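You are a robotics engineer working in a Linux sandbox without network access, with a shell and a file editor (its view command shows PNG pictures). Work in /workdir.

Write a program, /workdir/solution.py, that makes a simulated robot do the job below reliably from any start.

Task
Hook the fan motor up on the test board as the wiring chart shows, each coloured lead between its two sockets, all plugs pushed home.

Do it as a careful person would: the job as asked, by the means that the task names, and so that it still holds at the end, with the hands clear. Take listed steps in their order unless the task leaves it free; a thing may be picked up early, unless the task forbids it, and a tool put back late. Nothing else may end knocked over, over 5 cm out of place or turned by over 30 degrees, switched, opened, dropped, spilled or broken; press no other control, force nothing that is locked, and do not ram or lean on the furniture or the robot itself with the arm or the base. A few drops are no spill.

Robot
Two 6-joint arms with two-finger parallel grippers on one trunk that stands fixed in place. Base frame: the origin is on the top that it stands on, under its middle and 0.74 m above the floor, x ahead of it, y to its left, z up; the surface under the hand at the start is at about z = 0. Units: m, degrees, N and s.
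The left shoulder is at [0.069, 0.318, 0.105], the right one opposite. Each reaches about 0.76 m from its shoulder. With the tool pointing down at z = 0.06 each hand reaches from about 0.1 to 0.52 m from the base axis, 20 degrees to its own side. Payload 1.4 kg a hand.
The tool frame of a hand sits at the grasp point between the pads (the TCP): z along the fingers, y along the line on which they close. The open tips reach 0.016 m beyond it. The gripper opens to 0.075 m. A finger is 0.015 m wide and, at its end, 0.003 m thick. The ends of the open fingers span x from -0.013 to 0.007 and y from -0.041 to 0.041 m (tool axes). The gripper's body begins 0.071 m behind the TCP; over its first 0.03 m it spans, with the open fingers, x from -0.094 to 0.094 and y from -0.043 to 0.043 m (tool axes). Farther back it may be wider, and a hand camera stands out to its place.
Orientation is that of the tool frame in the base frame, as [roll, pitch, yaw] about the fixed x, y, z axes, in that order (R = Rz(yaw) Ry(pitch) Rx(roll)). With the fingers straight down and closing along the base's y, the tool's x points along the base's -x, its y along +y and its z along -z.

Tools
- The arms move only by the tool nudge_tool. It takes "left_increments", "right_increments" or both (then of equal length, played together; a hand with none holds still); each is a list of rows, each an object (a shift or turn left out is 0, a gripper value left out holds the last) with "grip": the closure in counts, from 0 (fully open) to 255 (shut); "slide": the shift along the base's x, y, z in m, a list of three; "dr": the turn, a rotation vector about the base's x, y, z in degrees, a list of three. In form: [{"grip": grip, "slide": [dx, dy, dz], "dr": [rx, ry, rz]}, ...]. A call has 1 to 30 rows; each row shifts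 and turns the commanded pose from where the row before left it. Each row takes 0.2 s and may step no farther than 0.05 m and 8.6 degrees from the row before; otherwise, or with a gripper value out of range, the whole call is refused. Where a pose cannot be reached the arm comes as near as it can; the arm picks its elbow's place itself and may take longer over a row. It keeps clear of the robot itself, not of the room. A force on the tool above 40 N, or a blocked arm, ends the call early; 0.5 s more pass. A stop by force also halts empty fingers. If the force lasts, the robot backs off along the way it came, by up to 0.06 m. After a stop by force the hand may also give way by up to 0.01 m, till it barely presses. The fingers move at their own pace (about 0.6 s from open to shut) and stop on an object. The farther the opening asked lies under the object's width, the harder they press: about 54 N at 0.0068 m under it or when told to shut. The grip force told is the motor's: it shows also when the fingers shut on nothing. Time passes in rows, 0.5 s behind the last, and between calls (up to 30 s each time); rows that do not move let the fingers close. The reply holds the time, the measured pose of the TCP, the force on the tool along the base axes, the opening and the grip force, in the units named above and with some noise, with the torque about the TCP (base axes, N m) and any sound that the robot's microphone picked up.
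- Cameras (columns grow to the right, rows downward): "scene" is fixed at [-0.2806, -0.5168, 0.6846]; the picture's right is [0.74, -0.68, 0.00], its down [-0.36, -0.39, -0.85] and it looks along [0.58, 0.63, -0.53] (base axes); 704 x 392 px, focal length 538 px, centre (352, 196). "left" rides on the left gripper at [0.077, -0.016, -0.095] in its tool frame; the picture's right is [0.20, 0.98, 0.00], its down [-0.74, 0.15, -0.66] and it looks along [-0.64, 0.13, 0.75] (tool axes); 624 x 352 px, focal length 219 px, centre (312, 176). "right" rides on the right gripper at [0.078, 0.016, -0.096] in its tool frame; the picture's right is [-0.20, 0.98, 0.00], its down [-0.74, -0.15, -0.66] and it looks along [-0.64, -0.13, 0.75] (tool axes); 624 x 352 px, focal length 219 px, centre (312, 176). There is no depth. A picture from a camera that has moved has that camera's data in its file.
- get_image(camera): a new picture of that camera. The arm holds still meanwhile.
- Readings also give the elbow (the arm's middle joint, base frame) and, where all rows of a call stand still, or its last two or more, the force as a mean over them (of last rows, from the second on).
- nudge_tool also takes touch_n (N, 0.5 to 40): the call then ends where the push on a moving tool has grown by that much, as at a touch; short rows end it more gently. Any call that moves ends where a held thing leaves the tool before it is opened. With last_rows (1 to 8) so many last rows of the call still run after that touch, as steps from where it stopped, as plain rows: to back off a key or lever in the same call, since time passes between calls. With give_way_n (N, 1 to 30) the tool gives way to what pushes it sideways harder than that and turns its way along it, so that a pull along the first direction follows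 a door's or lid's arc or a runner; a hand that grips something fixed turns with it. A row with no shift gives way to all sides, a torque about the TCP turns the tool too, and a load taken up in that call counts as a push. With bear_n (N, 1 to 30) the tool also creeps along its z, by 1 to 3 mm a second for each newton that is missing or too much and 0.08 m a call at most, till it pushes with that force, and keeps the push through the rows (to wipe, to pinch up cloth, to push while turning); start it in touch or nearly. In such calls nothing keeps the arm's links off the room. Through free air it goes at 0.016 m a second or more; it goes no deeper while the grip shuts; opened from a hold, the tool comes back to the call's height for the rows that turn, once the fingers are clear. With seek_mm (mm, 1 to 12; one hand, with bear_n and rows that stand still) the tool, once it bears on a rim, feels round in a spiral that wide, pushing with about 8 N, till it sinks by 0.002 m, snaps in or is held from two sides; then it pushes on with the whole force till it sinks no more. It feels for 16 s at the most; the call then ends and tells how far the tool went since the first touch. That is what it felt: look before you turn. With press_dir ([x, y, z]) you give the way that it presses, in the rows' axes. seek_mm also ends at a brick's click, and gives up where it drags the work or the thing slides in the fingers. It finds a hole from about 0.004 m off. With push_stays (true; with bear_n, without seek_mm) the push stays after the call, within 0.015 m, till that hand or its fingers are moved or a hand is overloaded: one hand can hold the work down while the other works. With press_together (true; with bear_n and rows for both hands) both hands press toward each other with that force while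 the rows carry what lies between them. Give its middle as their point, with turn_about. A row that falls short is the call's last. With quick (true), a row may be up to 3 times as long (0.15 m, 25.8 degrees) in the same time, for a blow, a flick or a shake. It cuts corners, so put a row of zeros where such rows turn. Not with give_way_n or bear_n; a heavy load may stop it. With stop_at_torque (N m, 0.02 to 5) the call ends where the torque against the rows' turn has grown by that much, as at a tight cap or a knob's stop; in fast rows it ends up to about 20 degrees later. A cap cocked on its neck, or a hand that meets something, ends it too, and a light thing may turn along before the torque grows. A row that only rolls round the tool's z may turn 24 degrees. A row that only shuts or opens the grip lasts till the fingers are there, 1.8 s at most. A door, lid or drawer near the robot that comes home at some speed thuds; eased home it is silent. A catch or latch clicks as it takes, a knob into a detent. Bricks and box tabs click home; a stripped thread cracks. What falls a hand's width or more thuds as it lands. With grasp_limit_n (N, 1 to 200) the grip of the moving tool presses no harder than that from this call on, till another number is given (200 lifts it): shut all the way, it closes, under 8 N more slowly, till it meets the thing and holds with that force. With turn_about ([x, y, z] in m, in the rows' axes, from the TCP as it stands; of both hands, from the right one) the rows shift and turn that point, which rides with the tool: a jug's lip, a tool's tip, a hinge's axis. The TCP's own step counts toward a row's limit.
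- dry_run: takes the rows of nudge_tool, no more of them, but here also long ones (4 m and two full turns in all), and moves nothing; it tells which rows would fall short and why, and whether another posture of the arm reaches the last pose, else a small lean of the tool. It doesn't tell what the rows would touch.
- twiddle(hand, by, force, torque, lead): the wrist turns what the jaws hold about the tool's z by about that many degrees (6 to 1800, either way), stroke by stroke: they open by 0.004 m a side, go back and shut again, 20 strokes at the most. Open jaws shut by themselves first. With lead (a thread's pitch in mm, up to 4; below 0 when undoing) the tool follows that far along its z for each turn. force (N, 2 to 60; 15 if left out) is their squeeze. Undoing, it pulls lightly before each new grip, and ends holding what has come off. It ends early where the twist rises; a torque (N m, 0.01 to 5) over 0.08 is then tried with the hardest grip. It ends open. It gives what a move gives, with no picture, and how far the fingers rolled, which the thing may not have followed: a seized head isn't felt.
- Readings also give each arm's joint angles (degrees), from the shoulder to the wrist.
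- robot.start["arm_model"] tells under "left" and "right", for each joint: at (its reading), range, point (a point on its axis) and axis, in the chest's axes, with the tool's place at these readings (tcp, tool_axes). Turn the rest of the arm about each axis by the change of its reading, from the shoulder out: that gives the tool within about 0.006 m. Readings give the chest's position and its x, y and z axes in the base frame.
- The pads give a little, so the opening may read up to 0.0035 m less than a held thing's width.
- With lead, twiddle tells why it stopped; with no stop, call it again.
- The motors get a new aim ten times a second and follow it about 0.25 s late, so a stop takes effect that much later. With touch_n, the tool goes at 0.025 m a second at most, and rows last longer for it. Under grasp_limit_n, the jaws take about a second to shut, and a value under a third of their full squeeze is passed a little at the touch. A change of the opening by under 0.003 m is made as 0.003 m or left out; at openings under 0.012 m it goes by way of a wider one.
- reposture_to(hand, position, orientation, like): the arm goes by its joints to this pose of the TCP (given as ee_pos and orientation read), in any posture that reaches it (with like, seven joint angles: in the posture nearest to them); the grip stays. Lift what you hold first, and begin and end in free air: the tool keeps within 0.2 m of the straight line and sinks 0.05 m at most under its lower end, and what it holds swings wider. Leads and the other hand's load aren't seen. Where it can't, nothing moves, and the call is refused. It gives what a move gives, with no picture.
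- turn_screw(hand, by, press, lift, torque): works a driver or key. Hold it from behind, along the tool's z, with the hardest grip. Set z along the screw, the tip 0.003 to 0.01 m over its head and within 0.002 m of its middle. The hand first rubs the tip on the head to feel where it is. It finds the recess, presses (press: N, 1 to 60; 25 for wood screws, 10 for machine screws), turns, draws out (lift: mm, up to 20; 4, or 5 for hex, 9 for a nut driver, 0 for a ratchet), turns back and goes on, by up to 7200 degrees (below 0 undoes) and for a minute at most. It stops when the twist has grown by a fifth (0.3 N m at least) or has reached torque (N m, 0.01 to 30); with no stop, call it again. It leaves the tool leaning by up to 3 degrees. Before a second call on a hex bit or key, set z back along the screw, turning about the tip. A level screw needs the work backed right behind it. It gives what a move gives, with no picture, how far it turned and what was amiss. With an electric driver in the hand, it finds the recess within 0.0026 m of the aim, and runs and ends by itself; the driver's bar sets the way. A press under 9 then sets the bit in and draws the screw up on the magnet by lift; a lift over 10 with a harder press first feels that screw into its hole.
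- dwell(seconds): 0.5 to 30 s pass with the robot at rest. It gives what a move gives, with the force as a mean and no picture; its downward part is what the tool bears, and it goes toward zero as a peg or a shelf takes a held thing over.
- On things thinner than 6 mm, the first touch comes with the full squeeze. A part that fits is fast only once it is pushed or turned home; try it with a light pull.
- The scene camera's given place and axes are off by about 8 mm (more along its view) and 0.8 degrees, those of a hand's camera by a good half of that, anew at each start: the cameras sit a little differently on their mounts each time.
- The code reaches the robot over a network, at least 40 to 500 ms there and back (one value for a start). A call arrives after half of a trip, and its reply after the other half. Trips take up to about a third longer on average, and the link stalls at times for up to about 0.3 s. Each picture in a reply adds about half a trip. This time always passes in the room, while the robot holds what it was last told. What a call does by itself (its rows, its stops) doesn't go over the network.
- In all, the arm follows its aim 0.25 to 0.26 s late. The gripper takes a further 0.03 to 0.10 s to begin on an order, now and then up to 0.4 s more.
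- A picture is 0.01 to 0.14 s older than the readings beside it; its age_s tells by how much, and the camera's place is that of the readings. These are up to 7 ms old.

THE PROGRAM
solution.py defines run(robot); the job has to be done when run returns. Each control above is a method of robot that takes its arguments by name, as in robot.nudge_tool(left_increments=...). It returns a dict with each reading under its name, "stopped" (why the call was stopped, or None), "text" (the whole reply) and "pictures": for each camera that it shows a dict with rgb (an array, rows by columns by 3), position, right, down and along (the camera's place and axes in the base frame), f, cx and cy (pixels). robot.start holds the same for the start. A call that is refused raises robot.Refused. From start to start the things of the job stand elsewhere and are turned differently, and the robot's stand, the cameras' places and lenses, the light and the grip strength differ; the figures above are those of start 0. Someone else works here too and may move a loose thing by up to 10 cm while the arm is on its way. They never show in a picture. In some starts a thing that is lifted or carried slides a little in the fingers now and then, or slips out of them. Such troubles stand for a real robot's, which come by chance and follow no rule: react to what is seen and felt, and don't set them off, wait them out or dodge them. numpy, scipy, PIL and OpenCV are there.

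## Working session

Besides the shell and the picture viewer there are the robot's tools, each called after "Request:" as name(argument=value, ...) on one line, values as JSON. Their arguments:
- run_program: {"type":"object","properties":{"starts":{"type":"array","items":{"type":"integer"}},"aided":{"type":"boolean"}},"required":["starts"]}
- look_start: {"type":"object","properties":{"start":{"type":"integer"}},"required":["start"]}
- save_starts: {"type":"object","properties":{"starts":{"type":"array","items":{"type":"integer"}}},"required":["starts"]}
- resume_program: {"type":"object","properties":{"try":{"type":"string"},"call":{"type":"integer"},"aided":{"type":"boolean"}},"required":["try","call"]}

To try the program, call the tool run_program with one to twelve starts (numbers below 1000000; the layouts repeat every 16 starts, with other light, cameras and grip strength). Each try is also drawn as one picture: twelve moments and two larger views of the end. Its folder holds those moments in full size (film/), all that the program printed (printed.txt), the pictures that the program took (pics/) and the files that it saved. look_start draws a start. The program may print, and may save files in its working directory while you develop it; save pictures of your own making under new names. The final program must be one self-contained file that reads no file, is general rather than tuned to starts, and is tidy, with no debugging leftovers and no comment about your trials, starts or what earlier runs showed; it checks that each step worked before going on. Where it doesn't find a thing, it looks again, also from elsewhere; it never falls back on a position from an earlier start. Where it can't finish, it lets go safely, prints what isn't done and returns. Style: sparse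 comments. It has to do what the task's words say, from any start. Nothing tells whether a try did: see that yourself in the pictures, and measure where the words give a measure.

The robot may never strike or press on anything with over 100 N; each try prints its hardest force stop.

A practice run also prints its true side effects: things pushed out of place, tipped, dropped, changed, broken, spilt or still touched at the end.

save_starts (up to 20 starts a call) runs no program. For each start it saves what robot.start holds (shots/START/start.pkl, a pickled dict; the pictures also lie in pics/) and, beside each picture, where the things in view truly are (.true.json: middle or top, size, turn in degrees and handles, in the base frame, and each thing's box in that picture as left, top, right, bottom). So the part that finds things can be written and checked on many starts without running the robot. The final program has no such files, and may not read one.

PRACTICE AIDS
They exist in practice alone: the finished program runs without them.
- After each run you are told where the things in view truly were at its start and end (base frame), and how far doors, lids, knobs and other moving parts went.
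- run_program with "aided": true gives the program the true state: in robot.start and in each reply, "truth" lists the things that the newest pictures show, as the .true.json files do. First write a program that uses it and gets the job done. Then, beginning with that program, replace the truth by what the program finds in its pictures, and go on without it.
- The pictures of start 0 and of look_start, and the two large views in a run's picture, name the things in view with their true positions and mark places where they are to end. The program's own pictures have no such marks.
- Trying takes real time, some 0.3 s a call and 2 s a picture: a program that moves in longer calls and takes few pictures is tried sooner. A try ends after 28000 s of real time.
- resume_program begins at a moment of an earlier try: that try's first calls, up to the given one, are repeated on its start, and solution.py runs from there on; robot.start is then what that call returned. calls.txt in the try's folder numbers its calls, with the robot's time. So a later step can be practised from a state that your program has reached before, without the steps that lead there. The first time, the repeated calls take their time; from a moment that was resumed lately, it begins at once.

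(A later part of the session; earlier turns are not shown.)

```bash
cd /workdir; mkdir -p src exp
cat > src/base0.py <<'E'
import math, pickle, time
import numpy as np
import cv2
from scipy.spatial.transform import Rotation as Rot
np.set_printoptions(precision=4, suppress=True, linewidth=160)

def rv(v): return Rot.from_rotvec(v).as_matrix()
def logR(R): return Rot.from_matrix(R).as_rotvec()
def unit(v):
    v=np.asarray(v,float); return v/np.linalg.norm(v)
def rpy(a): return Rot.from_euler('xyz',a,degrees=True).as_matrix()
def toolR(az, tilt):
    """az: heading (deg) the fingers lean toward; tilt>0 leans with the camera underneath"""
    R0=np.diag([-1.,1,-1])
    return rv([0,0,math.radians(az)])@rv([0,-math.radians(tilt),0])@R0

class Exp:
    def __init__(s, robot):
        s.r=robot; s.last=robot.start; s.log=[('start',None,robot.start)]
        s.cmd={h:s.pose(h) for h in ('left','right')}
    def pose(s,h):
        return np.array(s.last[h+'_ee_pos']), rpy(s.last[h+'_orientation'])
    def call(s,name,**kw):
        out=getattr(s.r,name)(**kw)
        s.log.append((name,kw,out))
        if 'left_ee_pos' in out: s.last=out
        return out
    def move(s,h,p,R,grip=None,step=0.03,astep=7,hold=0,**kw):
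        p0,R0=s.cmd[h]; p=np.array(p,float)
        w=np.degrees(logR(R@R0.T)); d=p-p0
        n=max(1,int(math.ceil(max(np.linalg.norm(d)/step,np.linalg.norm(w)/astep))))
        rows=[{'slide':(d/n).tolist(),'dr':(w/n).tolist()} for _ in range(n)]+[{'slide':[0,0,0]} for _ in range(hold)]
        if grip is not None:
            for r in rows: r['grip']=int(grip)
        for i in range(0,len(rows),30):
            out=s.call('nudge_tool',**{h+'_increments':rows[i:i+30]},**kw)
            if out['stopped']: print('STOP',out['stopped']); break
        s.cmd[h]=(p,R)
        pm,Rm=s.pose(h)
        print(f"{h} t={out['time_s']:.1f} cmd{p} err mm{np.round((pm-p)*1000,1)} deg{np.round(np.degrees(logR(Rm@R.T)),1)} F{out[h+'_ft_force']} q{out[h+'_joint angles']} op {out[h+'_opening']} gf {out[h+'_grip_force']}")
        return out
    def pic(s,c):
        return s.call('get_image',camera=c)
    def save(s):
        pickle.dump(s.log,open('log.pkl','wb'))
E
cat > exp/e1.py <<'E'
def run(robot):
    e=Exp(robot)
    try:
        h='left'
        p,R=e.cmd[h]
        out=e.move(h,p+[0,0,0.1],R)
        print(out['text']); print(list(out.keys()), list(out['pictures'].keys()))
        for i in range(3): e.move(h,*e.cmd[h])
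        out=e.pic('left'); print(out['text']); print(list(out.keys()))
        e.move(h,[0.30,0.15,0.18],toolR(-30,-5),hold=2); e.pic('left')
        e.move(h,[0.30,0.05,0.12],toolR(-30,-10),hold=2); e.pic('left'); e.pic('scene')
        e.move(h,[0.27,0.05,0.12],toolR(0,-10),hold=2); e.pic('left')
        e.move(h,[0.27,-0.02,0.10],toolR(0,0),hold=2); e.pic('left')
        e.move(h,[0.33,0.03,0.10],toolR(0,0),hold=2,grip=210); e.pic('left')
        e.move(h,[0.28,0.05,0.10],toolR(-90,-20),hold=2); e.pic('left')
        e.move(h,[0.28,0.05,0.10],toolR(-90,30),hold=2); e.pic('left'); e.pic('scene')
        e.move(h,[0.28,0.05,0.15],toolR(-90,0),hold=2,grip=0)
        e.move(h,[0.33,0.30,0.10],toolR(0,0),hold=2); e.pic('left')
        e.move(h,[0.33,0.30,0.04],toolR(0,0),hold=2); e.pic('left')
        e.move(h,[0.33,0.30,0.10],toolR(45,-20),hold=2); e.pic('left')
        e.move(h,[0.33,0.30,0.10],toolR(90,-55),hold=2); e.pic('left')
        e.move(h,[0.33,0.30,0.05],toolR(90,-55),hold=2); e.pic('left'); e.pic('scene')
    finally:
        e.save()
E
cat src/base0.py exp/e1.py > solution.py
```

```text
(no output)
```

Request:
run_program(starts=[8], aided=true)

```text
start 8: the program ran to its end; ended at 38 s after 33 calls; force stops 0; side effects: hook brown lead is still touched; picture: runs/003_start8/film.png
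truly, at the start (base frame, m): brown patch lead middle [0.34, 0.397, 0.003]; brown banana plug middle [0.315, 0.284, 0.007], turned -8.0 degrees; brown banana plug middle [0.352, 0.282, 0.007], turned -176.0 degrees; blue patch lead middle [0.184, -0.321, 0.003]; blue banana plug middle [0.174, -0.206, 0.007], turned -178.0 degrees; blue banana plug middle [0.212, -0.209, 0.007], turned -6.0 degrees; white patch lead middle [0.502, 0.38, 0.003]; white banana plug middle [0.495, 0.265, 0.007], turned 1.0 degrees; white banana plug middle [0.533, 0.268, 0.007], turned -166.0 degrees; yellow patch lead middle [0.467, -0.339, 0.003]; yellow banana plug middle [0.509, -0.231, 0.007], turned 153.0 degrees; yellow banana plug middle [0.542, -0.25, 0.007], turned -32.0 degrees; red patch lead middle [0.192, 0.284, 0.003]; red banana plug middle [0.151, 0.176, 0.007], turned -12.0 degrees; red banana plug middle [0.188, 0.168, 0.007], turned 170.0 degrees; black patch lead middle [0.428, 0.429, 0.003]
truly, at the end (base frame, m): brown patch lead middle [0.31, 0.39, 0.003]; brown banana plug middle [0.306, 0.272, 0.007], turned -168.0 degrees; brown banana plug middle [0.363, 0.285, 0.007], turned 8.0 degrees; blue patch lead middle [0.184, -0.321, 0.003]; blue banana plug middle [0.174, -0.206, 0.007], turned -178.0 degrees; blue banana plug middle [0.212, -0.209, 0.007], turned -6.0 degrees; white patch lead middle [0.502, 0.38, 0.003]; white banana plug middle [0.495, 0.265, 0.007], turned 1.0 degrees; white banana plug middle [0.533, 0.268, 0.007], turned -166.0 degrees; yellow patch lead middle [0.467, -0.339, 0.003]; yellow banana plug middle [0.509, -0.231, 0.007], turned 153.0 degrees; yellow banana plug middle [0.542, -0.25, 0.007], turned -32.0 degrees; red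 patch lead middle [0.192, 0.284, 0.003]; red banana plug middle [0.151, 0.176, 0.007], turned -12.0 degrees; red banana plug middle [0.188, 0.168, 0.007], turned 170.0 degrees; black patch lead middle [0.428, 0.429, 0.003]
.3  0. ] F[-3.4, -0.1, -2.5] q[0.5, 25.2, 0.0, 67.0, 86.8, 89.5, 0.8] op 0.075 gf 0.0
left t=2.8 cmd[0.3984 0.2952 0.2146] err mm[  1.2  -0.3 -61.2] deg[ 0.  -1.3  0. ] F[-4.3, 0.1, -1.5] q[0.5, 25.2, 0.0, 67.0, 86.8, 89.5, 0.8] op 0.075 gf 0.1
left t=3.6 cmd[0.3984 0.2952 0.2146] err mm[  1.2  -0.3 -61.2] deg[ 0.  -1.3  0. ] F[-5.2, 0.4, -2.4] q[0.5, 25.2, 0.0, 67.0, 86.8, 89.5, 0.8] op 0.075 gf 0.1
taken
['stopped', 'text', 'taken', 'truth', 'pictures']
left t=6.2 cmd[0.3  0.15 0.18] err mm[ -1.7   0.2 -64.1] deg[-0.2  0.4 -0.1] F[2.5, -1.3, 1.3] q[31.6, 16.5, 0.0, 88.9, 79.8, 89.5, 1.5] op 0.075 gf 0.0
left t=8.3 cmd[0.3  0.05 0.12] err mm[  1.8   4.3 -57.7] deg[-0.3 -1.2 -0.4] F[-3.5, 4.7, 0.5] q[43.1, 35.3, 0.0, 74.8, 78.6, 88.4, 12.6] op 0.0749 gf 0.1
left t=10.9 cmd[0.27 0.05 0.12] err mm[  8.6   2.  -56.3] deg[ 0.1 -2.6 -0.4] F[5.2, -1.2, 5.2] q[41.2, 26.2, 0.0, 87.9, 71.6, 85.3, 40.6] op 0.0747 gf 0.0
left t=12.8 cmd[ 0.27 -0.02  0.1 ] err mm[  4.7  55.2 -33.5] deg[ 8.6 -1.6 -0.3] F[0.4, 14.9, 13.5] q[48.8, 27.6, 0.0, 83.7, 74.1, 96.9, 48.8] op 0.0738 gf 0.1
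left t=14.7 cmd[0.33 0.03 0.1 ] err mm[-42.9  -8.2 -38.7] deg[-2.6  7.7 -0.6] F[-9.1, 0.0, 8.7] q[42.8, 30.7, 0.0, 81.7, 71.4, 82.8, 41.9] op 0.0134 gf 0.1
left t=18.9 cmd[0.28 0.05 0.1 ] err mm[  6.9 -19.4 -39.1] deg[-6.  -4.1 -0.7] F[2.4, -9.0, 13.0] q[58.6, 36.2, 0.0, 75.3, 78.3, 100.9, -30.4] op 0.0135 gf 0.0
left t=21.8 cmd[0.28 0.05 0.1 ] err mm[  9.6  -8.  -32.5] deg[-3.3 -3.3  1. ] F[0.0, 3.3, 17.6] q[42.8, 1.0, 0.0, 119.5, 33.0, 68.7, -42.0] op 0.0137 gf 0.4
left t=24.4 cmd[0.28 0.05 0.15] err mm[ -2.2   0.8 -63.2] deg[-1.1 -0.3 -0.2] F[-3.0, 5.0, -1.8] q[53.2, 19.9, 0.0, 89.6, 69.4, 89.5, -37.0] op 0.075 gf 0.1
left t=28.1 cmd[0.33 0.3  0.1 ] err mm[ -0.5  -4.4 -61.1] deg[-0.9 -0.5 -0.5] F[-2.0, -0.7, 1.8] q[0.4, 11.7, 0.0, 111.5, 56.3, 89.1, -0.1] op 0.075 gf 0.0
left t=30.0 cmd[0.33 0.3  0.04] err mm[  0.   -4.  -28.4] deg[-0.  -0.9 -0.4] F[2.9, -4.3, 26.6] q[0.8, 13.7, 0.0, 115.6, 49.8, 90.0, 0.4] op 0.0746 gf 0.1
left t=32.9 cmd[0.33 0.3  0.1 ] err mm[ -3.    0.5 -62.8] deg[ 0.6 -0.8 -0.9] F[-4.2, -1.3, -0.7] q[-11.4, 24.3, 0.0, 101.5, 70.3, 79.7, 31.2] op 0.075 gf 0.0
left t=36.0 cmd[0.33 0.3  0.1 ] err mm[  2.3   2.5 -55. ] deg[ 1.2 -1.2 -0.6] F[2.5, 2.4, 6.5] q[-30.8, 32.9, 0.0, 109.7, 72.2, 46.0, 43.5] op 0.0749 gf 0.0
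left t=37.8 cmd[0.33 0.3  0.05] err mm[  6.4   4.7 -10.4] deg[-1.1  1.2  2.2] F[-1.4, 5.2, 29.9] q[-31.6, 35.3, 0.0, 109.3, 72.2, 44.2, 45.2] op 0.0746 gf 0.0
```

```bash
cd /workdir; ls runs/003_start8 runs/003_start8/pics; head -40 runs/003_start8/printed.txt | cut -c1-400; cat runs/003_start8/calls.txt | cut -c1-200 | head -20
```

```text
runs/003_start8:
calls.txt
film
film.png
log.pkl
pics
printed.txt
solution.py

runs/003_start8/pics:
000_left.json
000_left.png
000_right.json
000_right.png
000_scene.json
000_scene.png
005_left.json
005_left.png
008_left.json
008_left.png
010_left.json
010_left.png
011_scene.json
011_scene.png
013_left.json
013_left.png
015_left.json
015_left.png
018_left.json
018_left.png
020_left.json
020_left.png
023_left.json
023_left.png
024_scene.json
024_scene.png
028_left.json
028_left.png
030_left.json
030_left.png
032_left.json
032_left.png
035_left.json
035_left.png
037_left.json
037_left.png
038_scene.json
038_scene.png
left t=1.0 cmd[0.3984 0.2952 0.2146] err mm[  1.4  -0.7 -61.2] deg[-0.1 -1.4 -0.1] F[-0.6, -0.7, -0.2] q[0.6, 25.2, 0.0, 67.0, 86.8, 89.5, 0.8] op 0.075 gf 0.1
time_s: 1.0
left_ee_pos: [0.3998, 0.2945, 0.1534]
left_orientation: [-179.4, 1.0, -179.8]
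left_ft_force: [-0.6, -0.7, -0.2]
left_moment: [0.03, 0.0, -0.03]
left_opening: 0.075
left_grip_force: 0.1
left_joint angles: [0.6, 25.2, 0.0, 67.0, 86.8, 89.5, 0.8]
left_elbow: [0.192, 0.2991, 0.3439]
left hand out of reach, approached as far as the arm can: row 2 (row 2: joint 4 at its end (1 is at the shoulder); short by 0.014 m and 0.0 degrees)
right_ee_pos: [0.3981, -0.2944, 0.1196]
right_orientation: [179.4, -1.2, 179.9]
right_ft_force: [0.8, 0.2, -0.7]
right_moment: [-0.01, 0.02, 0.02]
right_opening: 0.075
right_grip_force: 0.1
right_joint angles: [0.5, 26.0, 0.0, 74.0, 81.3, 89.4, 0.6]
right_elbow: [0.196, -0.2991, 0.342]
left joints allow a turn about the tool's z of: [120.0, -120.0]
chest position: [0.0001, 0.0, 0.105]
chest axes: [[1.0, 0.0, 0.0], [0.0, 1.0, 0.0], [0.0, 0.0, 1.0]]
['stopped', 'text', 'time_s', 'left_ee_pos', 'left_orientation', 'left_ft_force', 'left_moment', 'left_opening', 'left_grip_force', 'left_joint angles', 'left_elbow', 'left hand out of reach, approached as far as the arm can', 'right_ee_pos', 'right_orientation', 'right_ft_force', 'right_moment', 'right_opening', 'right_grip_force', 'right_joint angles', 'right_elbow', "left joints allow a turn ab
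left t=1.9 cmd[0.3984 0.2952 0.2146] err mm[  1.2  -0.3 -61.2] deg[ 0.  -1.3  0. ] F[-3.4, -0.1, -2.5] q[0.5, 25.2, 0.0, 67.0, 86.8, 89.5, 0.8] op 0.075 gf 0.0
left t=2.8 cmd[0.3984 0.2952 0.2146] err mm[  1.2  -0.3 -61.2] deg[ 0.  -1.3  0. ] F[-4.3, 0.1, -1.5] q[0.5, 25.2, 0.0, 67.0, 86.8, 89.5, 0.8] op 0.075 gf 0.1
left t=3.6 cmd[0.3984 0.2952 0.2146] err mm[  1.2  -0.3 -61.2] deg[ 0.  -1.3  0. ] F[-5.2, 0.4, -2.4] q[0.5, 25.2, 0.0, 67.0, 86.8, 89.5, 0.8] op 0.075 gf 0.1
taken
['stopped', 'text', 'taken', 'truth', 'pictures']
left t=6.2 cmd[0.3  0.15 0.18] err mm[ -1.7   0.2 -64.1] deg[-0.2  0.4 -0.1] F[2.5, -1.3, 1.3] q[31.6, 16.5, 0.0, 88.9, 79.8, 89.5, 1.5] op 0.075 gf 0.0
left t=8.3 cmd[0.3  0.05 0.12] err mm[  1.8   4.3 -57.7] deg[-0.3 -1.2 -0.4] F[-3.5, 4.7, 0.5] q[43.1, 35.3, 0.0, 74.8, 78.6, 88.4, 12.6] op 0.0749 gf 0.1
left t=10.9 cmd[0.27 0.05 0.12] err mm[  8.6   2.  -56.3] deg[ 0.1 -2.6 -0.4] F[5.2, -1.2, 5.2] q[41.2, 26.2, 0.0, 87.9, 71.6, 85.3, 40.6] op 0.0747 gf 0.0
left t=12.8 cmd[ 0.27 -0.02  0.1 ] err mm[  4.7  55.2 -33.5] deg[ 8.6 -1.6 -0.3] F[0.4, 14.9, 13.5] q[48.8, 27.6, 0.0, 83.7, 74.1, 96.9, 48.8] op 0.0738 gf 0.1
left t=14.7 cmd[0.33 0.03 0.1 ] err mm[-42.9  -8.2 -38.7] deg[-2.6  7.7 -0.6] F[-9.1, 0.0, 8.7] q[42.8, 30.7, 0.0, 81.7, 71.4, 82.8, 41.9] op 0.0134 gf 0.1
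left t=18.9 cmd[0.28 0.05 0.1 ] err mm[  6.9 -19.4 -39.1] deg[-6.  -4.1 -0.7] F[2.4, -9.0, 13.0] q[58.6, 36.2, 0.0, 75.3, 78.3, 100.9, -30.4] op 0.0135 gf 0.0
left t=21.8 cmd[0.28 0.05 0.1 ] err mm[  9.6  -8.  -32.5] deg[-3.3 -3.3  1. ] F[0.0, 3.3, 17.6] q[42.8, 1.0, 0.0, 119.5, 33.0, 68.7, -42.0] op 0.0137 gf 0.4
left t=24.4 cmd[0.28 0.05 0.15] err mm[ -2.2   0.8 -63.2] deg[-1.1 -0.3 -0.2] F[-3.0, 5.0, -1.8] q[53.2, 19.9, 0.0, 89.6, 69.4, 89.5, -37.0] op 0.075 gf 0.1
left t=28.1 cmd[0.33 0.3  0.1 ] err mm[ -0.5  -4.4 -61.1] deg[-0.9 -0.5 -0.5] F[-2.0, -0.7, 1.8] q[0.4, 11.7, 0.0, 111.5, 56.3, 89.1, -0.1] op 0.075 gf 0.0
left t=30.0 cmd[0.33 0.3  0.04] err mm[  0.   -4.  -28.4] deg[-0.  -0.9 -0.4] F[2.9, -4.3, 26.6] q[0.8, 13.7, 0.0, 115.6, 49.8, 90.0, 0.4] op 0.0746 gf 0.1
left t=32.9 cmd[0.33 0.3  0.1 ] err mm[ -3.    0.5 -62.8] deg[ 0.6 -0.8 -0.9] F[-4.2, -1.3, -0.7] q[-11.4, 24.3, 0.0, 101.5, 70.3, 79.7, 31.2] op 0.075 gf 0.0
left t=36.0 cmd[0.33 0.3  0.1 ] err mm[  2.3   2.5 -55. ] deg[ 1.2 -1.2 -0.6] F[2.5, 2.4, 6.5] q[-30.8, 32.9, 0.0, 109.7, 72.2, 46.0, 43.5] op 0.0749 gf 0.0
1 1.0 s nudge_tool
2 1.9 s nudge_tool
3 2.8 s nudge_tool
4 3.6 s nudge_tool
5 3.8 s get_image
6 6.2 s nudge_tool
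7 6.3 s get_image
8 8.3 s nudge_tool
9 8.5 s get_image
10 8.7 s get_image
11 10.9 s nudge_tool
12 11.1 s get_image
13 12.8 s nudge_tool
14 13.0 s get_image
15 14.7 s nudge_tool
16 14.9 s get_image
17 18.9 s nudge_tool
18 19.0 s get_image
19 21.8 s nudge_tool
20 22.0 s get_image
```

View /workdir/runs/003_start8/film.png

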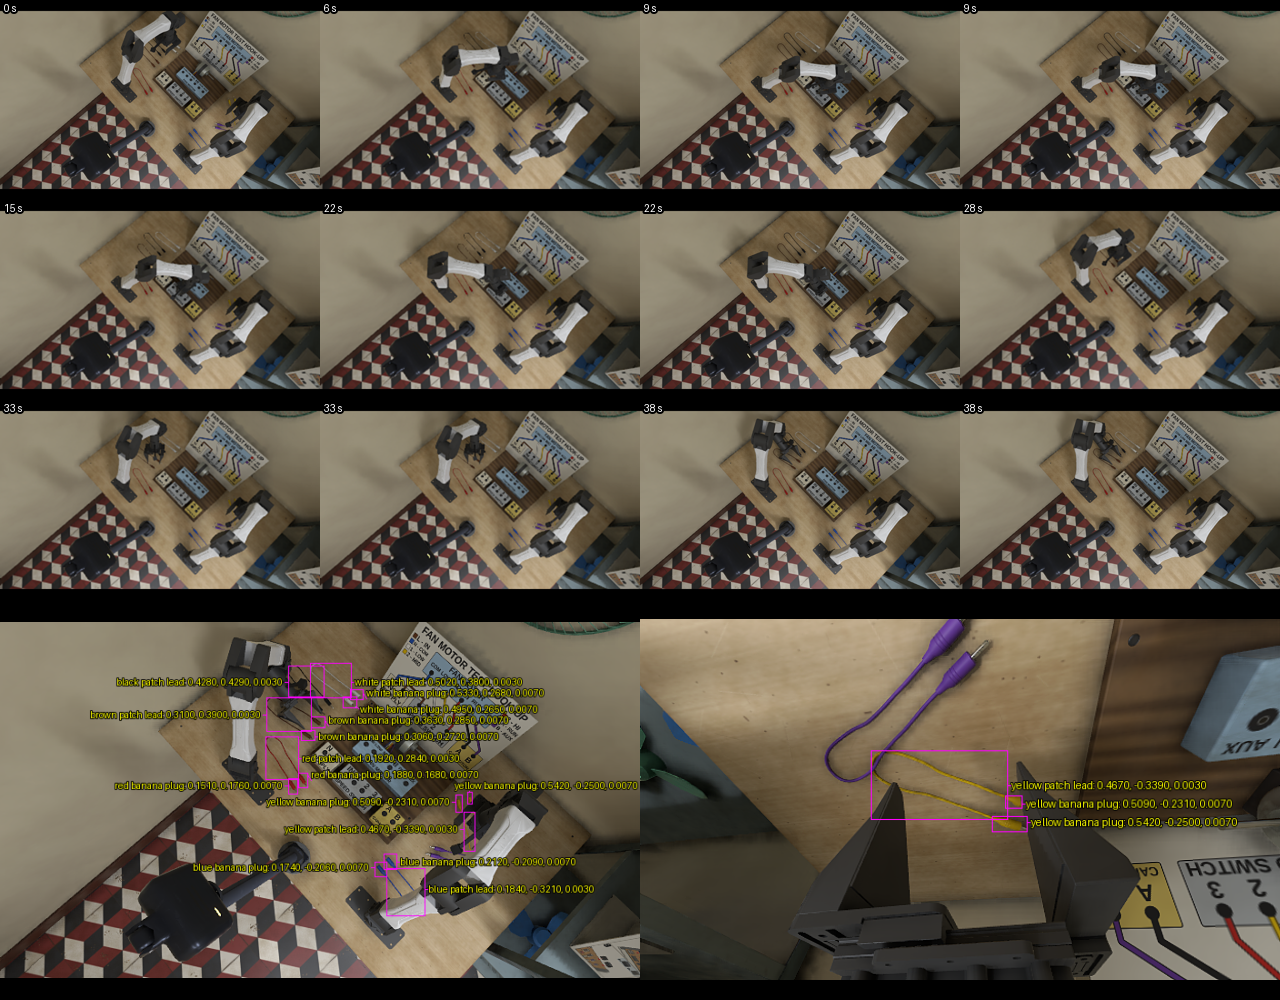

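```bash
cd /workdir; cat > mg.py <<'E'
import sys, cv2, numpy as np
# usage: mg.py out cols scale files...
out,cols,sc=sys.argv[1],int(sys.argv[2]),float(sys.argv[3])
ims=[]
for f in sys.argv[4:]:
    im=cv2.imread(f); im=cv2.resize(im,(int(624*sc),int(352*sc)),interpolation=cv2.INTER_CUBIC if sc>1 else cv2.INTER_AREA)
    cv2.putText(im,f.split('/')[-1][:-4],(4,14),0,0.5,(0,255,0),1); ims.append(im)
while len(ims)%cols: ims.append(ims[0]*0)
cv2.imwrite(out,np.vstack([np.hstack(ims[i:i+cols]) for i in range(0,len(ims),cols)]))
E
P=runs/003_start8/pics; python3 mg.py tmp/a.png 2 1.2 $P/008_left.png $P/013_left.png $P/018_left.png $P/028_left.png $P/032_left.png $P/035_left.png
```

```text
(no output)
```

View /workdir/tmp/a.png

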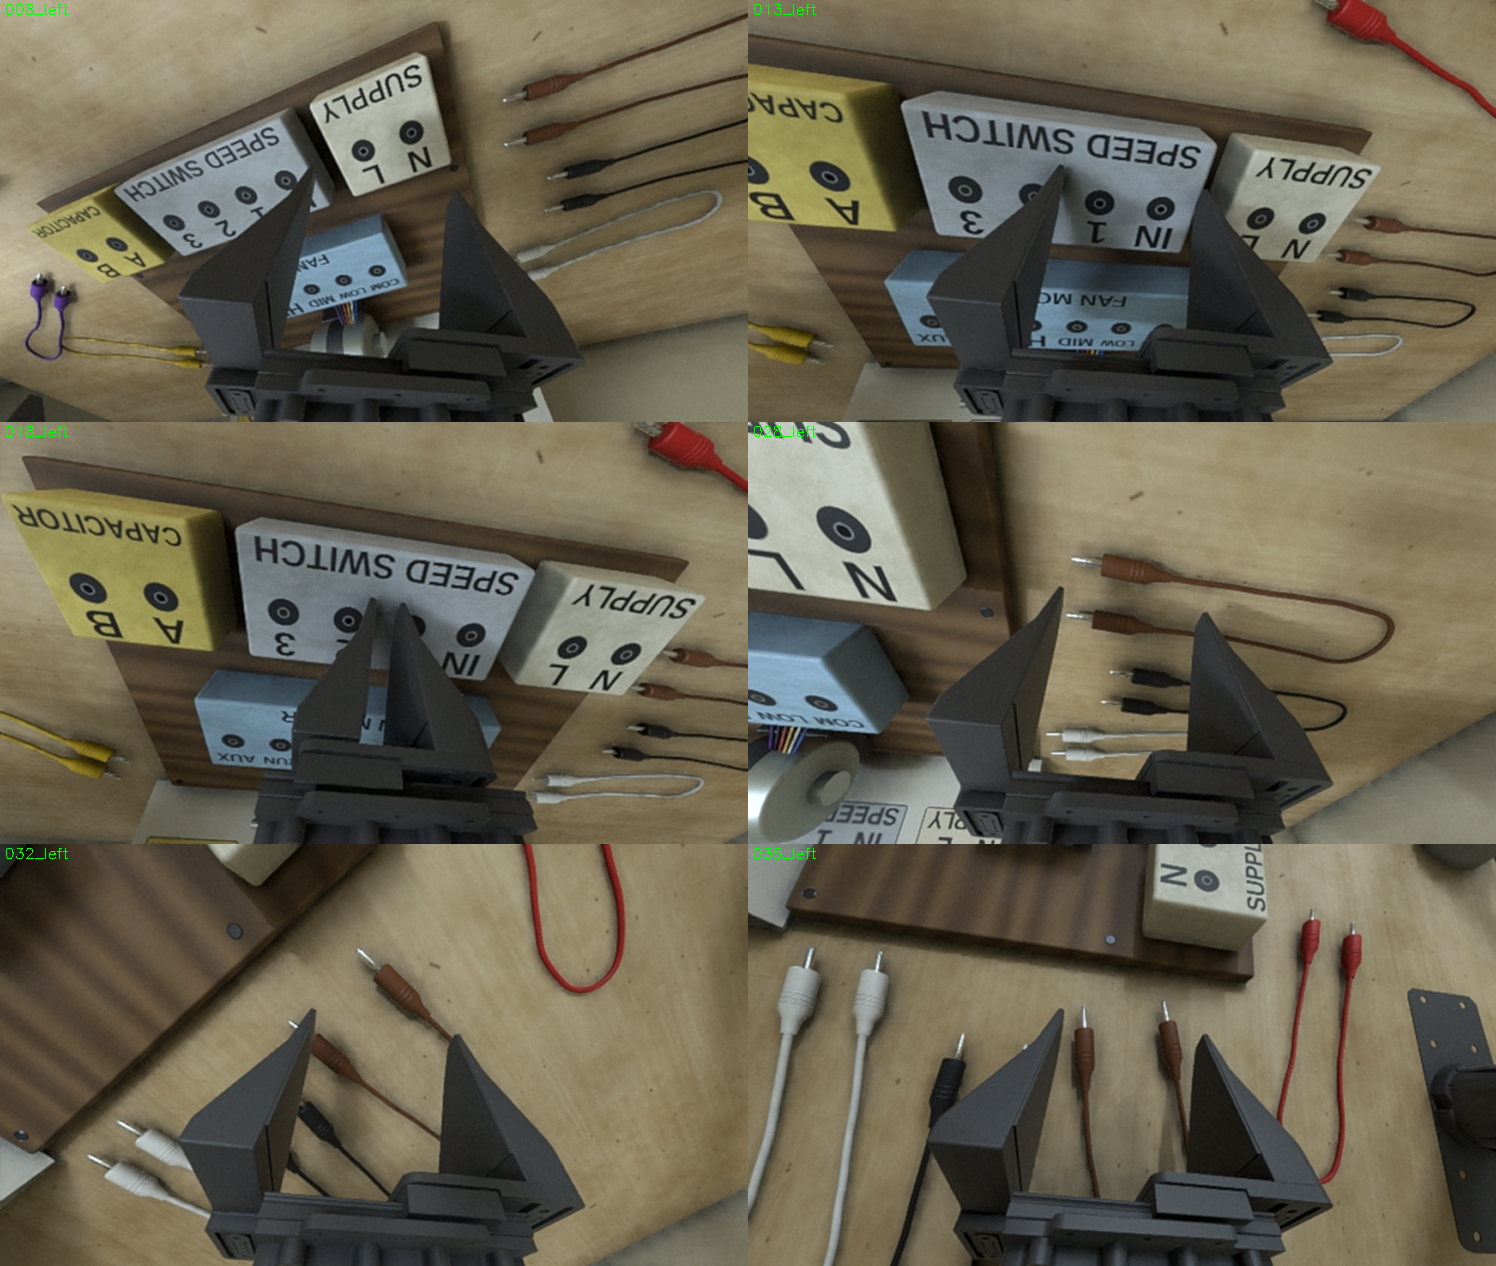

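```bash
cd /workdir; cat > src/kin.py <<'E'
import math
import numpy as np
import cv2
from scipy.spatial.transform import Rotation

UP = np.array([0.0, 0.0, 1.0])


def unit(v):
    v = np.asarray(v, float)
    return v / (np.linalg.norm(v) + 1e-12)


def rot(vec):
    return cv2.Rodrigues(np.asarray(vec, float))[0]


def rotvec(R):
    return Rotation.from_matrix(R).as_rotvec()


def wrap(a):
    return (a + math.pi) % (2 * math.pi) - math.pi


def tool_axes(heading, lean):
    """Tool frame whose camera looks toward `heading`; a positive lean lowers the camera."""
    return rot([0, 0, heading]) @ rot([0, -lean, 0]) @ np.diag([-1.0, 1.0, -1.0])


class Chain:
    """Kinematics of one arm, from the robot's own arm model."""

    def __init__(self, model, chest):
        used = [i for i, a in enumerate(model["axis"]) if np.linalg.norm(a) > 0.5]
        self.used = used
        self.axis = np.array([unit(model["axis"][i]) for i in used])
        self.point = np.array([model["point"][i] for i in used]) + chest
        self.at = np.radians([model["at"][i] for i in used])
        self.lo, self.hi = np.radians([model["range"][i] for i in used]).T
        self.tcp = np.array(model["tcp"]) + chest
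        self.axes = Rotation.from_matrix(np.array(model["tool_axes"]).T).as_matrix()
        self.base = self.point[0] * [1, 1, 0]
        z = self.axes[:, 2]
        along = np.linalg.lstsq(np.c_[z, -self.axis[4]], self.point[4] - self.point[5], rcond=None)[0][0]
        wrist = self.point[5] + along * z
        self.wrist = self.axes.T @ (wrist - self.tcp)
        self.shoulder = np.array([np.linalg.norm((self.point[1] - self.base)[:2]), self.point[1][2]])
        self.links = [np.linalg.norm(b - a) for a, b in zip(self.point[1:4], [*self.point[2:4], wrist])]
        self.zero = self._angles(self.tcp, self.axes)
        self.sign = np.array([np.sign(wrap(self._angles(*self.forward(self.at + d))[i] - self.zero[i]))
                              for i, d in enumerate(0.01 * np.eye(6))])

    def frames(self, q):
        R, t = np.eye(3), np.zeros(3)
        points, axes = [], []
        for a, p, d in zip(self.axis, self.point, q - self.at):
            points.append(R @ p + t)
            axes.append(R @ a)
            step = rot(a * d)
            R, t = R @ step, R @ (p - step @ p) + t
        return R @ self.tcp + t, R @ self.axes, np.array(points), np.array(axes)

    def forward(self, q):
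        return self.frames(q)[:2]

    def jacobian(self, q):
        p, _, points, axes = self.frames(q)
        return np.vstack([np.cross(axes, p - points).T, axes.T])

    def _angles(self, p, R):
        w = p + R @ self.wrist - self.base
        turn = math.atan2(w[1], w[0])
        out, side = np.array([math.cos(turn), math.sin(turn), 0]), np.array([-math.sin(turn), math.cos(turn), 0])
        z = R[:, 2]
        pitch = math.atan2(z @ out, -z[2])
        swing = math.asin(max(-1.0, min(1.0, z @ side)))
        a, b, c = self.links
        r = math.hypot(w[0], w[1]) - c * math.sin(pitch) - self.shoulder[0]
        h = w[2] + c * math.cos(pitch) - self.shoulder[1]
        d = math.hypot(r, h)
        if not abs(a - b) + 1e-3 < d < a + b - 1e-4:
            return None
        upper = math.atan2(h, r) + math.acos((a * a + d * d - b * b) / (2 * a * d))
        elbow = math.acos((a * a + b * b - d * d) / (2 * a * b))
        hinge = math.cos(pitch) * out + math.sin(pitch) * UP
        roll = math.atan2(R[:, 1] @ hinge, -R[:, 0] @ hinge)
        return np.array([turn, upper, elbow, pitch - upper - elbow, swing, roll])

    def inverse(self, p, R):
        a = self._angles(p, R)
        return None if a is None else self.at + self.sign * wrap(a - self.zero)

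    def slack(self, q):
        """Distance to the nearest joint limit, in radians; negative where out of reach."""
        return -1.0 if q is None else float(min((q - self.lo).min(), (self.hi - q).min()))
E
cat > tmp/t1.py <<'E'
exec(open('src/kin.py').read())
import pickle
np.set_printoptions(precision=2,suppress=True,linewidth=150)
log=pickle.load(open('runs/003_start8/log.pkl','rb'))
s=log[0][2]
for h in ['left','right']:
    c=Chain(s['arm_model'][h],np.array(s['chest position']))
    print(c.wrist*1000,c.shoulder*1000,np.array(c.links)*1000,c.sign)
c=Chain(s['arm_model']['left'],np.array(s['chest position']))
for n,k,o in log:
    if 'left_ee_pos' in o:
        q=np.radians(o['left_joint angles'])[c.used]
        p,R=c.forward(q); pm=np.array(o['left_ee_pos']); Rm=Rotation.from_euler('xyz',o['left_orientation'],degrees=True).as_matrix()
        print((p-pm)*1000,np.degrees(rotvec(R@Rm.T)),np.degrees(c.inverse(pm,Rm)-q))
E
python3 tmp/t1.py
```

```text
[ -44.06    0.01 -166.35] [ 20. 105.] [264.03 252.23  73.95] [-1. -1. -1. -1.  1. -1.]
[ -43.96   -0.   -166.27] [ 20. 105.] [264.01 252.27  74.06] [ 1. -1. -1. -1. -1.  1.]
[-0.02 -0.25 -0.12] [ 0.01  0.01 -0.01] [-0.04 -0.01 -0.02  0.02 -0.01 -0.03]
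[-0.04 -0.15 -0.  ] [ 0.09  0.01 -0.  ] [-0.06 -0.    0.   -0.01 -0.09 -0.06]
[ 0.17  0.04 -0.  ] [-0.01 -0.09 -0.01] [ 0.01  0.05 -0.06  0.1   0.01  0.02]
[ 0.17  0.04 -0.  ] [-0.01 -0.09 -0.01] [ 0.01  0.05 -0.06  0.1   0.01  0.02]
[ 0.17  0.04 -0.  ] [-0.01 -0.09 -0.01] [ 0.01  0.05 -0.06  0.1   0.01  0.02]
[ 0.18  0.06 -0.28] [ 0.04 -0.   -0.  ] [ 0.01 -0.05 -0.01  0.04 -0.04  0.01]
[ 0.07 -0.1  -0.4 ] [0.07 0.01 0.04] [-0.01 -0.09  0.04 -0.   -0.03 -0.06]
[0.37 0.26 0.01] [ 0.06 -0.02  0.03] [ 0.05 -0.04  0.07 -0.05 -0.06  0.01]
[ 0.02 -0.03  0.08] [ 0.01 -0.   -0.05] [-0.01 -0.01  0.04 -0.03 -0.01  0.04]
[ 0.1  -0.33  0.2 ] [-0.12 -0.06 -0.04] [-0.01  0.05 -0.02  0.09  0.04  0.03]
[ 0.43 -0.51 -0.06] [-0.04 -0.1  -0.03] [-0.01 -0.07  0.11  0.05 -0.07  0.  ]
[ 0.34  0.22 -0.24] [-0.   -0.01 -0.04] [ 0.08 -0.05 -0.01  0.02  0.05  0.12]
[ 0.2  -0.28  0.06] [-0.07  0.04 -0.01] [ 0.03 -0.04  0.08 -0.    0.08  0.05]
[ 0.03 -0.04  0.03] [ 0.    0.   -0.01] [-0.01 -0.01  0.01 -0.01 -0.   -0.  ]
[-0.08 -0.1   0.19] [-0.01  0.   -0.01] [-0.02  0.03  0.01 -0.04  0.01 -0.01]
[-0.24 -0.01 -0.15] [-0.03  0.03  0.02] [ 0.02  0.   -0.07  0.02  0.02  0.  ]
[ 0.17 -0.07  0.06] [ 0.03  0.04 -0.06] [-0.05 -0.03  0.08 -0.05 -0.04 -0.03]
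[ 0.52 -0.01  0.41] [ 0.06 -0.04 -0.01] [-0.06  0.06  0.1  -0.02  0.01 -0.08]
```

```bash
cd /workdir; cat > src/expbase.py <<'E'

import pickle
np.set_printoptions(precision=4, suppress=True, linewidth=160)
def rpy(a): return Rotation.from_euler('xyz',a,degrees=True).as_matrix()
def TR(az,lean): return tool_axes(math.radians(az),math.radians(lean))
class Exp:
    def __init__(s, robot):
        s.r=robot; s.last=robot.start; s.log=[('start',None,robot.start)]
        am=robot.start.get('arm_model') or pickle.loads(AM)
        s.ch={h:Chain(am[h],np.array([0,0,0.105])) for h in ('left','right')}
        s.cmd={h:s.pose(h) for h in ('left','right')}
    def pose(s,h):
        return np.array(s.last[h+'_ee_pos']), rpy(s.last[h+'_orientation'])
    def call(s,name,**kw):
        out=getattr(s.r,name)(**kw)
        s.log.append((name,kw,out))
        if 'left_ee_pos' in out: s.last=out
        return out
    def rep(s,h,tag=''):
        out=s.last; p,R=s.cmd[h]; pm,Rm=s.pose(h); c=s.ch[h]
        qc=c.inverse(p,R); dq=np.degrees(c.inverse(pm,Rm)-qc) if qc is not None else 0
        print(f"#{len(s.log)-1} {tag} {h[0]} t={out['time_s']:.1f} p{np.round(pm*1000,1)} e{np.round((pm-p)*1000,1)} r{np.round(np.degrees(rotvec(Rm@R.T)),1)} dq{np.round(dq,2)} F{out[h+'_ft_force']} op {out[h+'_opening']} gf {out[h+'_grip_force']}", out['stopped'] or '')
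        extra=[l for l in out['text'].split('\n') if not any(l.startswith(k) for k in ('time_s','left_','right_','chest','left joints allow','right joints allow'))]
        if extra: print('   ',extra)
    def rows(s,h,poses,grip=None,hold=0,**kw):
        rows=[]; p0,R0=s.cmd[h]
        for p,R in poses:
            rows.append({'slide':(p-p0).tolist(),'dr':np.degrees(rotvec(R@R0.T)).tolist()}); p0,R0=p,R
        rows+=[{'slide':[0,0,0]} for _ in range(hold)]
        if grip is not None:
            for r in rows: r['grip']=int(grip)
        s.cmd[h]=(p0,R0)
        for i in range(0,len(rows),30):
            out=s.call('nudge_tool',**{h+'_increments':rows[i:i+30]},**kw)
            if out['stopped']: break
        s.rep(h)
        return out
    def move(s,h,p,R=None,step=0.03,astep=7,**kw):
        p0,R0=s.cmd[h]; p=np.array(p,float); c=s.ch[h]
        if R is None: R=R0
        w=rotvec(R@R0.T); d=p-p0
        n=max(1,int(math.ceil(max(np.linalg.norm(d)/step,np.degrees(np.linalg.norm(w))/astep))))
        poses=[(p0+d*k/n,rot(w*k/n)@R0) for k in range(1,n+1)]
        if min(c.slack(c.inverse(*x)) for x in poses)<0.01:
            q0,q1=c.inverse(p0,R0),c.inverse(p,R)
            if c.slack(q1)<0.01:
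                print('UNREACHABLE',p,None if q1 is None else np.degrees(q1)); return
            n*=2
            poses=[c.forward(q0+(q1-q0)*k/n) for k in range(1,n)]+[(p,R)]
        return s.rows(h,poses,**kw)
    def rel(s,h,d,**kw): return s.move(h,s.cmd[h][0]+d,**kw)
    def pic(s,c): return s.call('get_image',camera=c)
    def save(s): pickle.dump(s.log,open('log.pkl','wb'))
E
cat > exp/e2.py <<'E'
def run(robot):
    e=Exp(robot)
    try:
        h='left'
        for p,az,l in [([0.33,0.15,0.15],-30,0),([0.30,0.08,0.14],-20,-5),([0.28,0.0,0.14],0,0),([0.33,0.0,0.13],0,0),([0.38,0.0,0.14],0,0),([0.34,0.0,0.20],0,30),([0.30,0.0,0.11],0,35),
                       ([0.33,0.0,0.13],-90,0),([0.33,-0.07,0.13],-90,0),([0.33,0.05,0.12],-90,30),([0.33,0.1,0.13],-90,0),([0.3,0.1,0.13],-60,0),([0.3,0.1,0.13],40,0),([0.3,0.05,0.13],60,0)]:
            e.move(h,p,TR(az,l),hold=2); e.pic(h)
        e.move(h,[0.30,0.12,0.13],TR(0,0),hold=2,grip=210); e.pic(h)
        for k in range(8): e.rel(h,[0,-0.002,0])
        for k in range(8): e.rel(h,[0,0.002,0])
        for k in range(8): e.rel(h,[0.002,0,0])
        for k in range(8): e.rel(h,[-0.002,0,0])
        for k in range(6): e.rel(h,[0,0,-0.002])
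        for k in range(6): e.rel(h,[0,0,0.002])
        e.move(h,[0.30,0.08,0.13],TR(0,0))
        e.move('right',[0.32,-0.2,0.20],TR(90,40),hold=2); e.pic('right')
        e.move('right',[0.30,-0.1,0.20],TR(90,45),hold=2); e.pic('right')
        e.move(h,[0.30,0.08,0.13],TR(-90,0)); e.move(h,[0.30,0.13,0.13],TR(45,0)); e.pic('right')
        e.move(h,[0.30,0.08,0.13],TR(-90,0),grip=0); e.pic('right')
    finally:
        e.save()
E
cat src/kin.py src/expbase.py exp/e2.py > solution.py
```

```text
(no output)
```

Request:
run_program(starts=[8])

```text
start 8: the program ran to its end; ended at 88 s after 79 calls; force stops 0; side effects: none; picture: runs/004_start8/film.png
truly, at the start (base frame, m): brown patch lead middle [0.34, 0.397, 0.003]; brown banana plug middle [0.315, 0.284, 0.007], turned -8.0 degrees; brown banana plug middle [0.352, 0.282, 0.007], turned -176.0 degrees; blue patch lead middle [0.184, -0.321, 0.003]; blue banana plug middle [0.174, -0.206, 0.007], turned -178.0 degrees; blue banana plug middle [0.212, -0.209, 0.007], turned -6.0 degrees; white patch lead middle [0.502, 0.38, 0.003]; white banana plug middle [0.495, 0.265, 0.007], turned 1.0 degrees; white banana plug middle [0.533, 0.268, 0.007], turned -166.0 degrees; yellow patch lead middle [0.467, -0.339, 0.003]; yellow banana plug middle [0.509, -0.231, 0.007], turned 153.0 degrees; yellow banana plug middle [0.542, -0.25, 0.007], turned -32.0 degrees; red patch lead middle [0.192, 0.284, 0.003]; red banana plug middle [0.151, 0.176, 0.007], turned -12.0 degrees; red banana plug middle [0.188, 0.168, 0.007], turned 170.0 degrees; black patch lead middle [0.428, 0.429, 0.003]
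truly, at the end (base frame, m): brown patch lead middle [0.34, 0.397, 0.003]; brown banana plug middle [0.315, 0.284, 0.007], turned -8.0 degrees; brown banana plug middle [0.352, 0.282, 0.007], turned -176.0 degrees; blue patch lead middle [0.184, -0.321, 0.003]; blue banana plug middle [0.174, -0.206, 0.007], turned -178.0 degrees; blue banana plug middle [0.212, -0.209, 0.007], turned -6.0 degrees; white patch lead middle [0.502, 0.38, 0.003]; white banana plug middle [0.495, 0.265, 0.007], turned 1.0 degrees; white banana plug middle [0.533, 0.268, 0.007], turned -166.0 degrees; yellow patch lead middle [0.467, -0.339, 0.003]; yellow banana plug middle [0.509, -0.231, 0.007], turned 153.0 degrees; yellow banana plug middle [0.542, -0.25, 0.007], turned -32.0 degrees; red patch lead middle [0.192, 0.284, 0.003]; red banana plug middle [0.151, 0.176, 0.007], turned -12.0 degrees; red banana plug middle [0.188, 0.168, 0.007], turned 170.0 degrees; black patch lead middle [0.428, 0.429, 0.003]
9  l t=58.5 p[300.8 121.  123.9] e[ 0.8  1.  -2.1] r[ 0.4  0.7 -0.2] dq[-0.21  0.8  -0.4   0.41 -0.03 -0.41] F[4.8, -2.9, 1.8] op 0.0131 gf 0.0 
#60  l t=59.4 p[300.1 121.  122.5] e[ 0.1  1.  -1.5] r[ 0.4  0.7 -0.2] dq[-0.15  0.67 -0.38  0.51 -0.03 -0.35] F[0.9, 0.2, 0.1] op 0.0131 gf 0.1 
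#61  l t=60.2 p[300.3 121.1 120.6] e[ 0.3  1.1 -1.4] r[ 0.4  0.7 -0.2] dq[-0.18  0.7  -0.44  0.54 -0.03 -0.38] F[4.5, -1.8, 0.8] op 0.0131 gf 0.0 
#62  l t=61.1 p[300.5 120.9 118.1] e[ 0.5  0.9 -1.9] r[ 0.4  0.6 -0.2] dq[-0.14  0.68 -0.32  0.36  0.02 -0.34] F[4.5, -2.5, 1.2] op 0.0131 gf 0.1 
#63  l t=62.0 p[300.5 120.  116.4] e[ 0.5  0.  -1.6] r[ 0.4  0.6 -0.1] dq[-0.03  0.78 -0.52  0.45  0.02 -0.13] F[3.2, -2.1, 1.1] op 0.0131 gf 0.0 
#64  l t=62.9 p[300.3 120.4 116.5] e[ 0.3  0.4 -3.5] r[ 0.4  0.7 -0.1] dq[-0.09  0.78 -0.06  0.09 -0.03 -0.19] F[1.0, -0.6, 0.0] op 0.0131 gf 0.0 
#65  l t=63.7 p[299.8 121.  116.9] e[-0.2  1.  -5.1] r[ 0.4  0.7 -0.1] dq[-0.13  0.61  0.51 -0.32 -0.03 -0.23] F[0.7, 0.0, -1.5] op 0.0131 gf 0.1 
#66  l t=64.6 p[299.2 120.9 118. ] e[-0.8  0.9 -6. ] r[ 0.5  0.8 -0.1] dq[-0.05  0.63  0.71 -0.4  -0.   -0.15] F[-0.5, 1.0, -3.2] op 0.0131 gf 0.1 
#67  l t=65.5 p[299.9 121.1 118.6] e[-0.1  1.1 -7.4] r[ 0.5  0.7 -0.1] dq[-0.11  0.65  0.98 -0.78  0.05 -0.22] F[0.7, 0.1, -1.8] op 0.0131 gf 0.0 
#68  l t=66.4 p[300.  120.5 122.1] e[ 0.   0.5 -5.9] r[ 0.4  0.6 -0.1] dq[-0.05  0.6   0.69 -0.57  0.02 -0.15] F[-0.5, -0.1, -2.6] op 0.0131 gf 0.1 
#69  l t=67.3 p[300.1 120.7 124.1] e[ 0.1  0.7 -5.9] r[ 0.4  0.7 -0.1] dq[-0.12  0.67  0.63 -0.49 -0.03 -0.22] F[0.0, 0.2, -2.5] op 0.0131 gf 0.2 
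#70  l t=68.5 p[299.2  81.2 129.9] e[-0.8  1.2 -0.1] r[-0.4 -0.4 -0.1] dq[-0.1  -0.86  1.11 -0.81 -0.07 -0.2 ] F[-5.7, 6.1, -4.6] op 0.0131 gf 0.0 
#71  r t=72.4 p[ 322.4 -202.3  194.3] e[ 2.4 -2.3 -5.7] r[-0.5  0.5 -0.4] dq[-0.28  0.61  0.58 -0.63  0.44  0.05] F[1.6, 0.1, -0.5] op 0.075 gf 0.0 
#73  r t=74.5 p[ 299.9 -100.5  199.6] e[-0.1 -0.5 -0.4] r[-0.1  0.6 -0.1] dq[-0.16  0.34 -0.29  0.48 -0.15  0.05] F[4.5, -0.4, 2.6] op 0.075 gf 0.0 
#75  l t=78.0 p[301.8  79.2 126.2] e[ 1.8 -0.8 -3.8] r[0.7 0.7 0.7] dq[-0.22  1.42 -0.93  0.49 -0.06  0.49] F[3.9, -4.2, 2.4] op 0.0131 gf 0.0 
#76  l t=82.7 p[300.1 128.6 128.6] e[ 0.1 -1.4 -1.4] r[ 0.5  0.6 -0.9] dq[ 0.35  1.03 -0.83  0.59  0.16 -0.55] F[4.1, -2.9, 1.7] op 0.0131 gf 0.0 
#78  l t=87.6 p[302.8  79.2 130.6] e[ 2.8 -0.8  0.6] r[-0.4 -0.3  0.6] dq[-0.32  0.18 -0.44 -0.23 -0.04  0.28] F[0.9, -0.4, 0.5] op 0.075 gf 0.0
```

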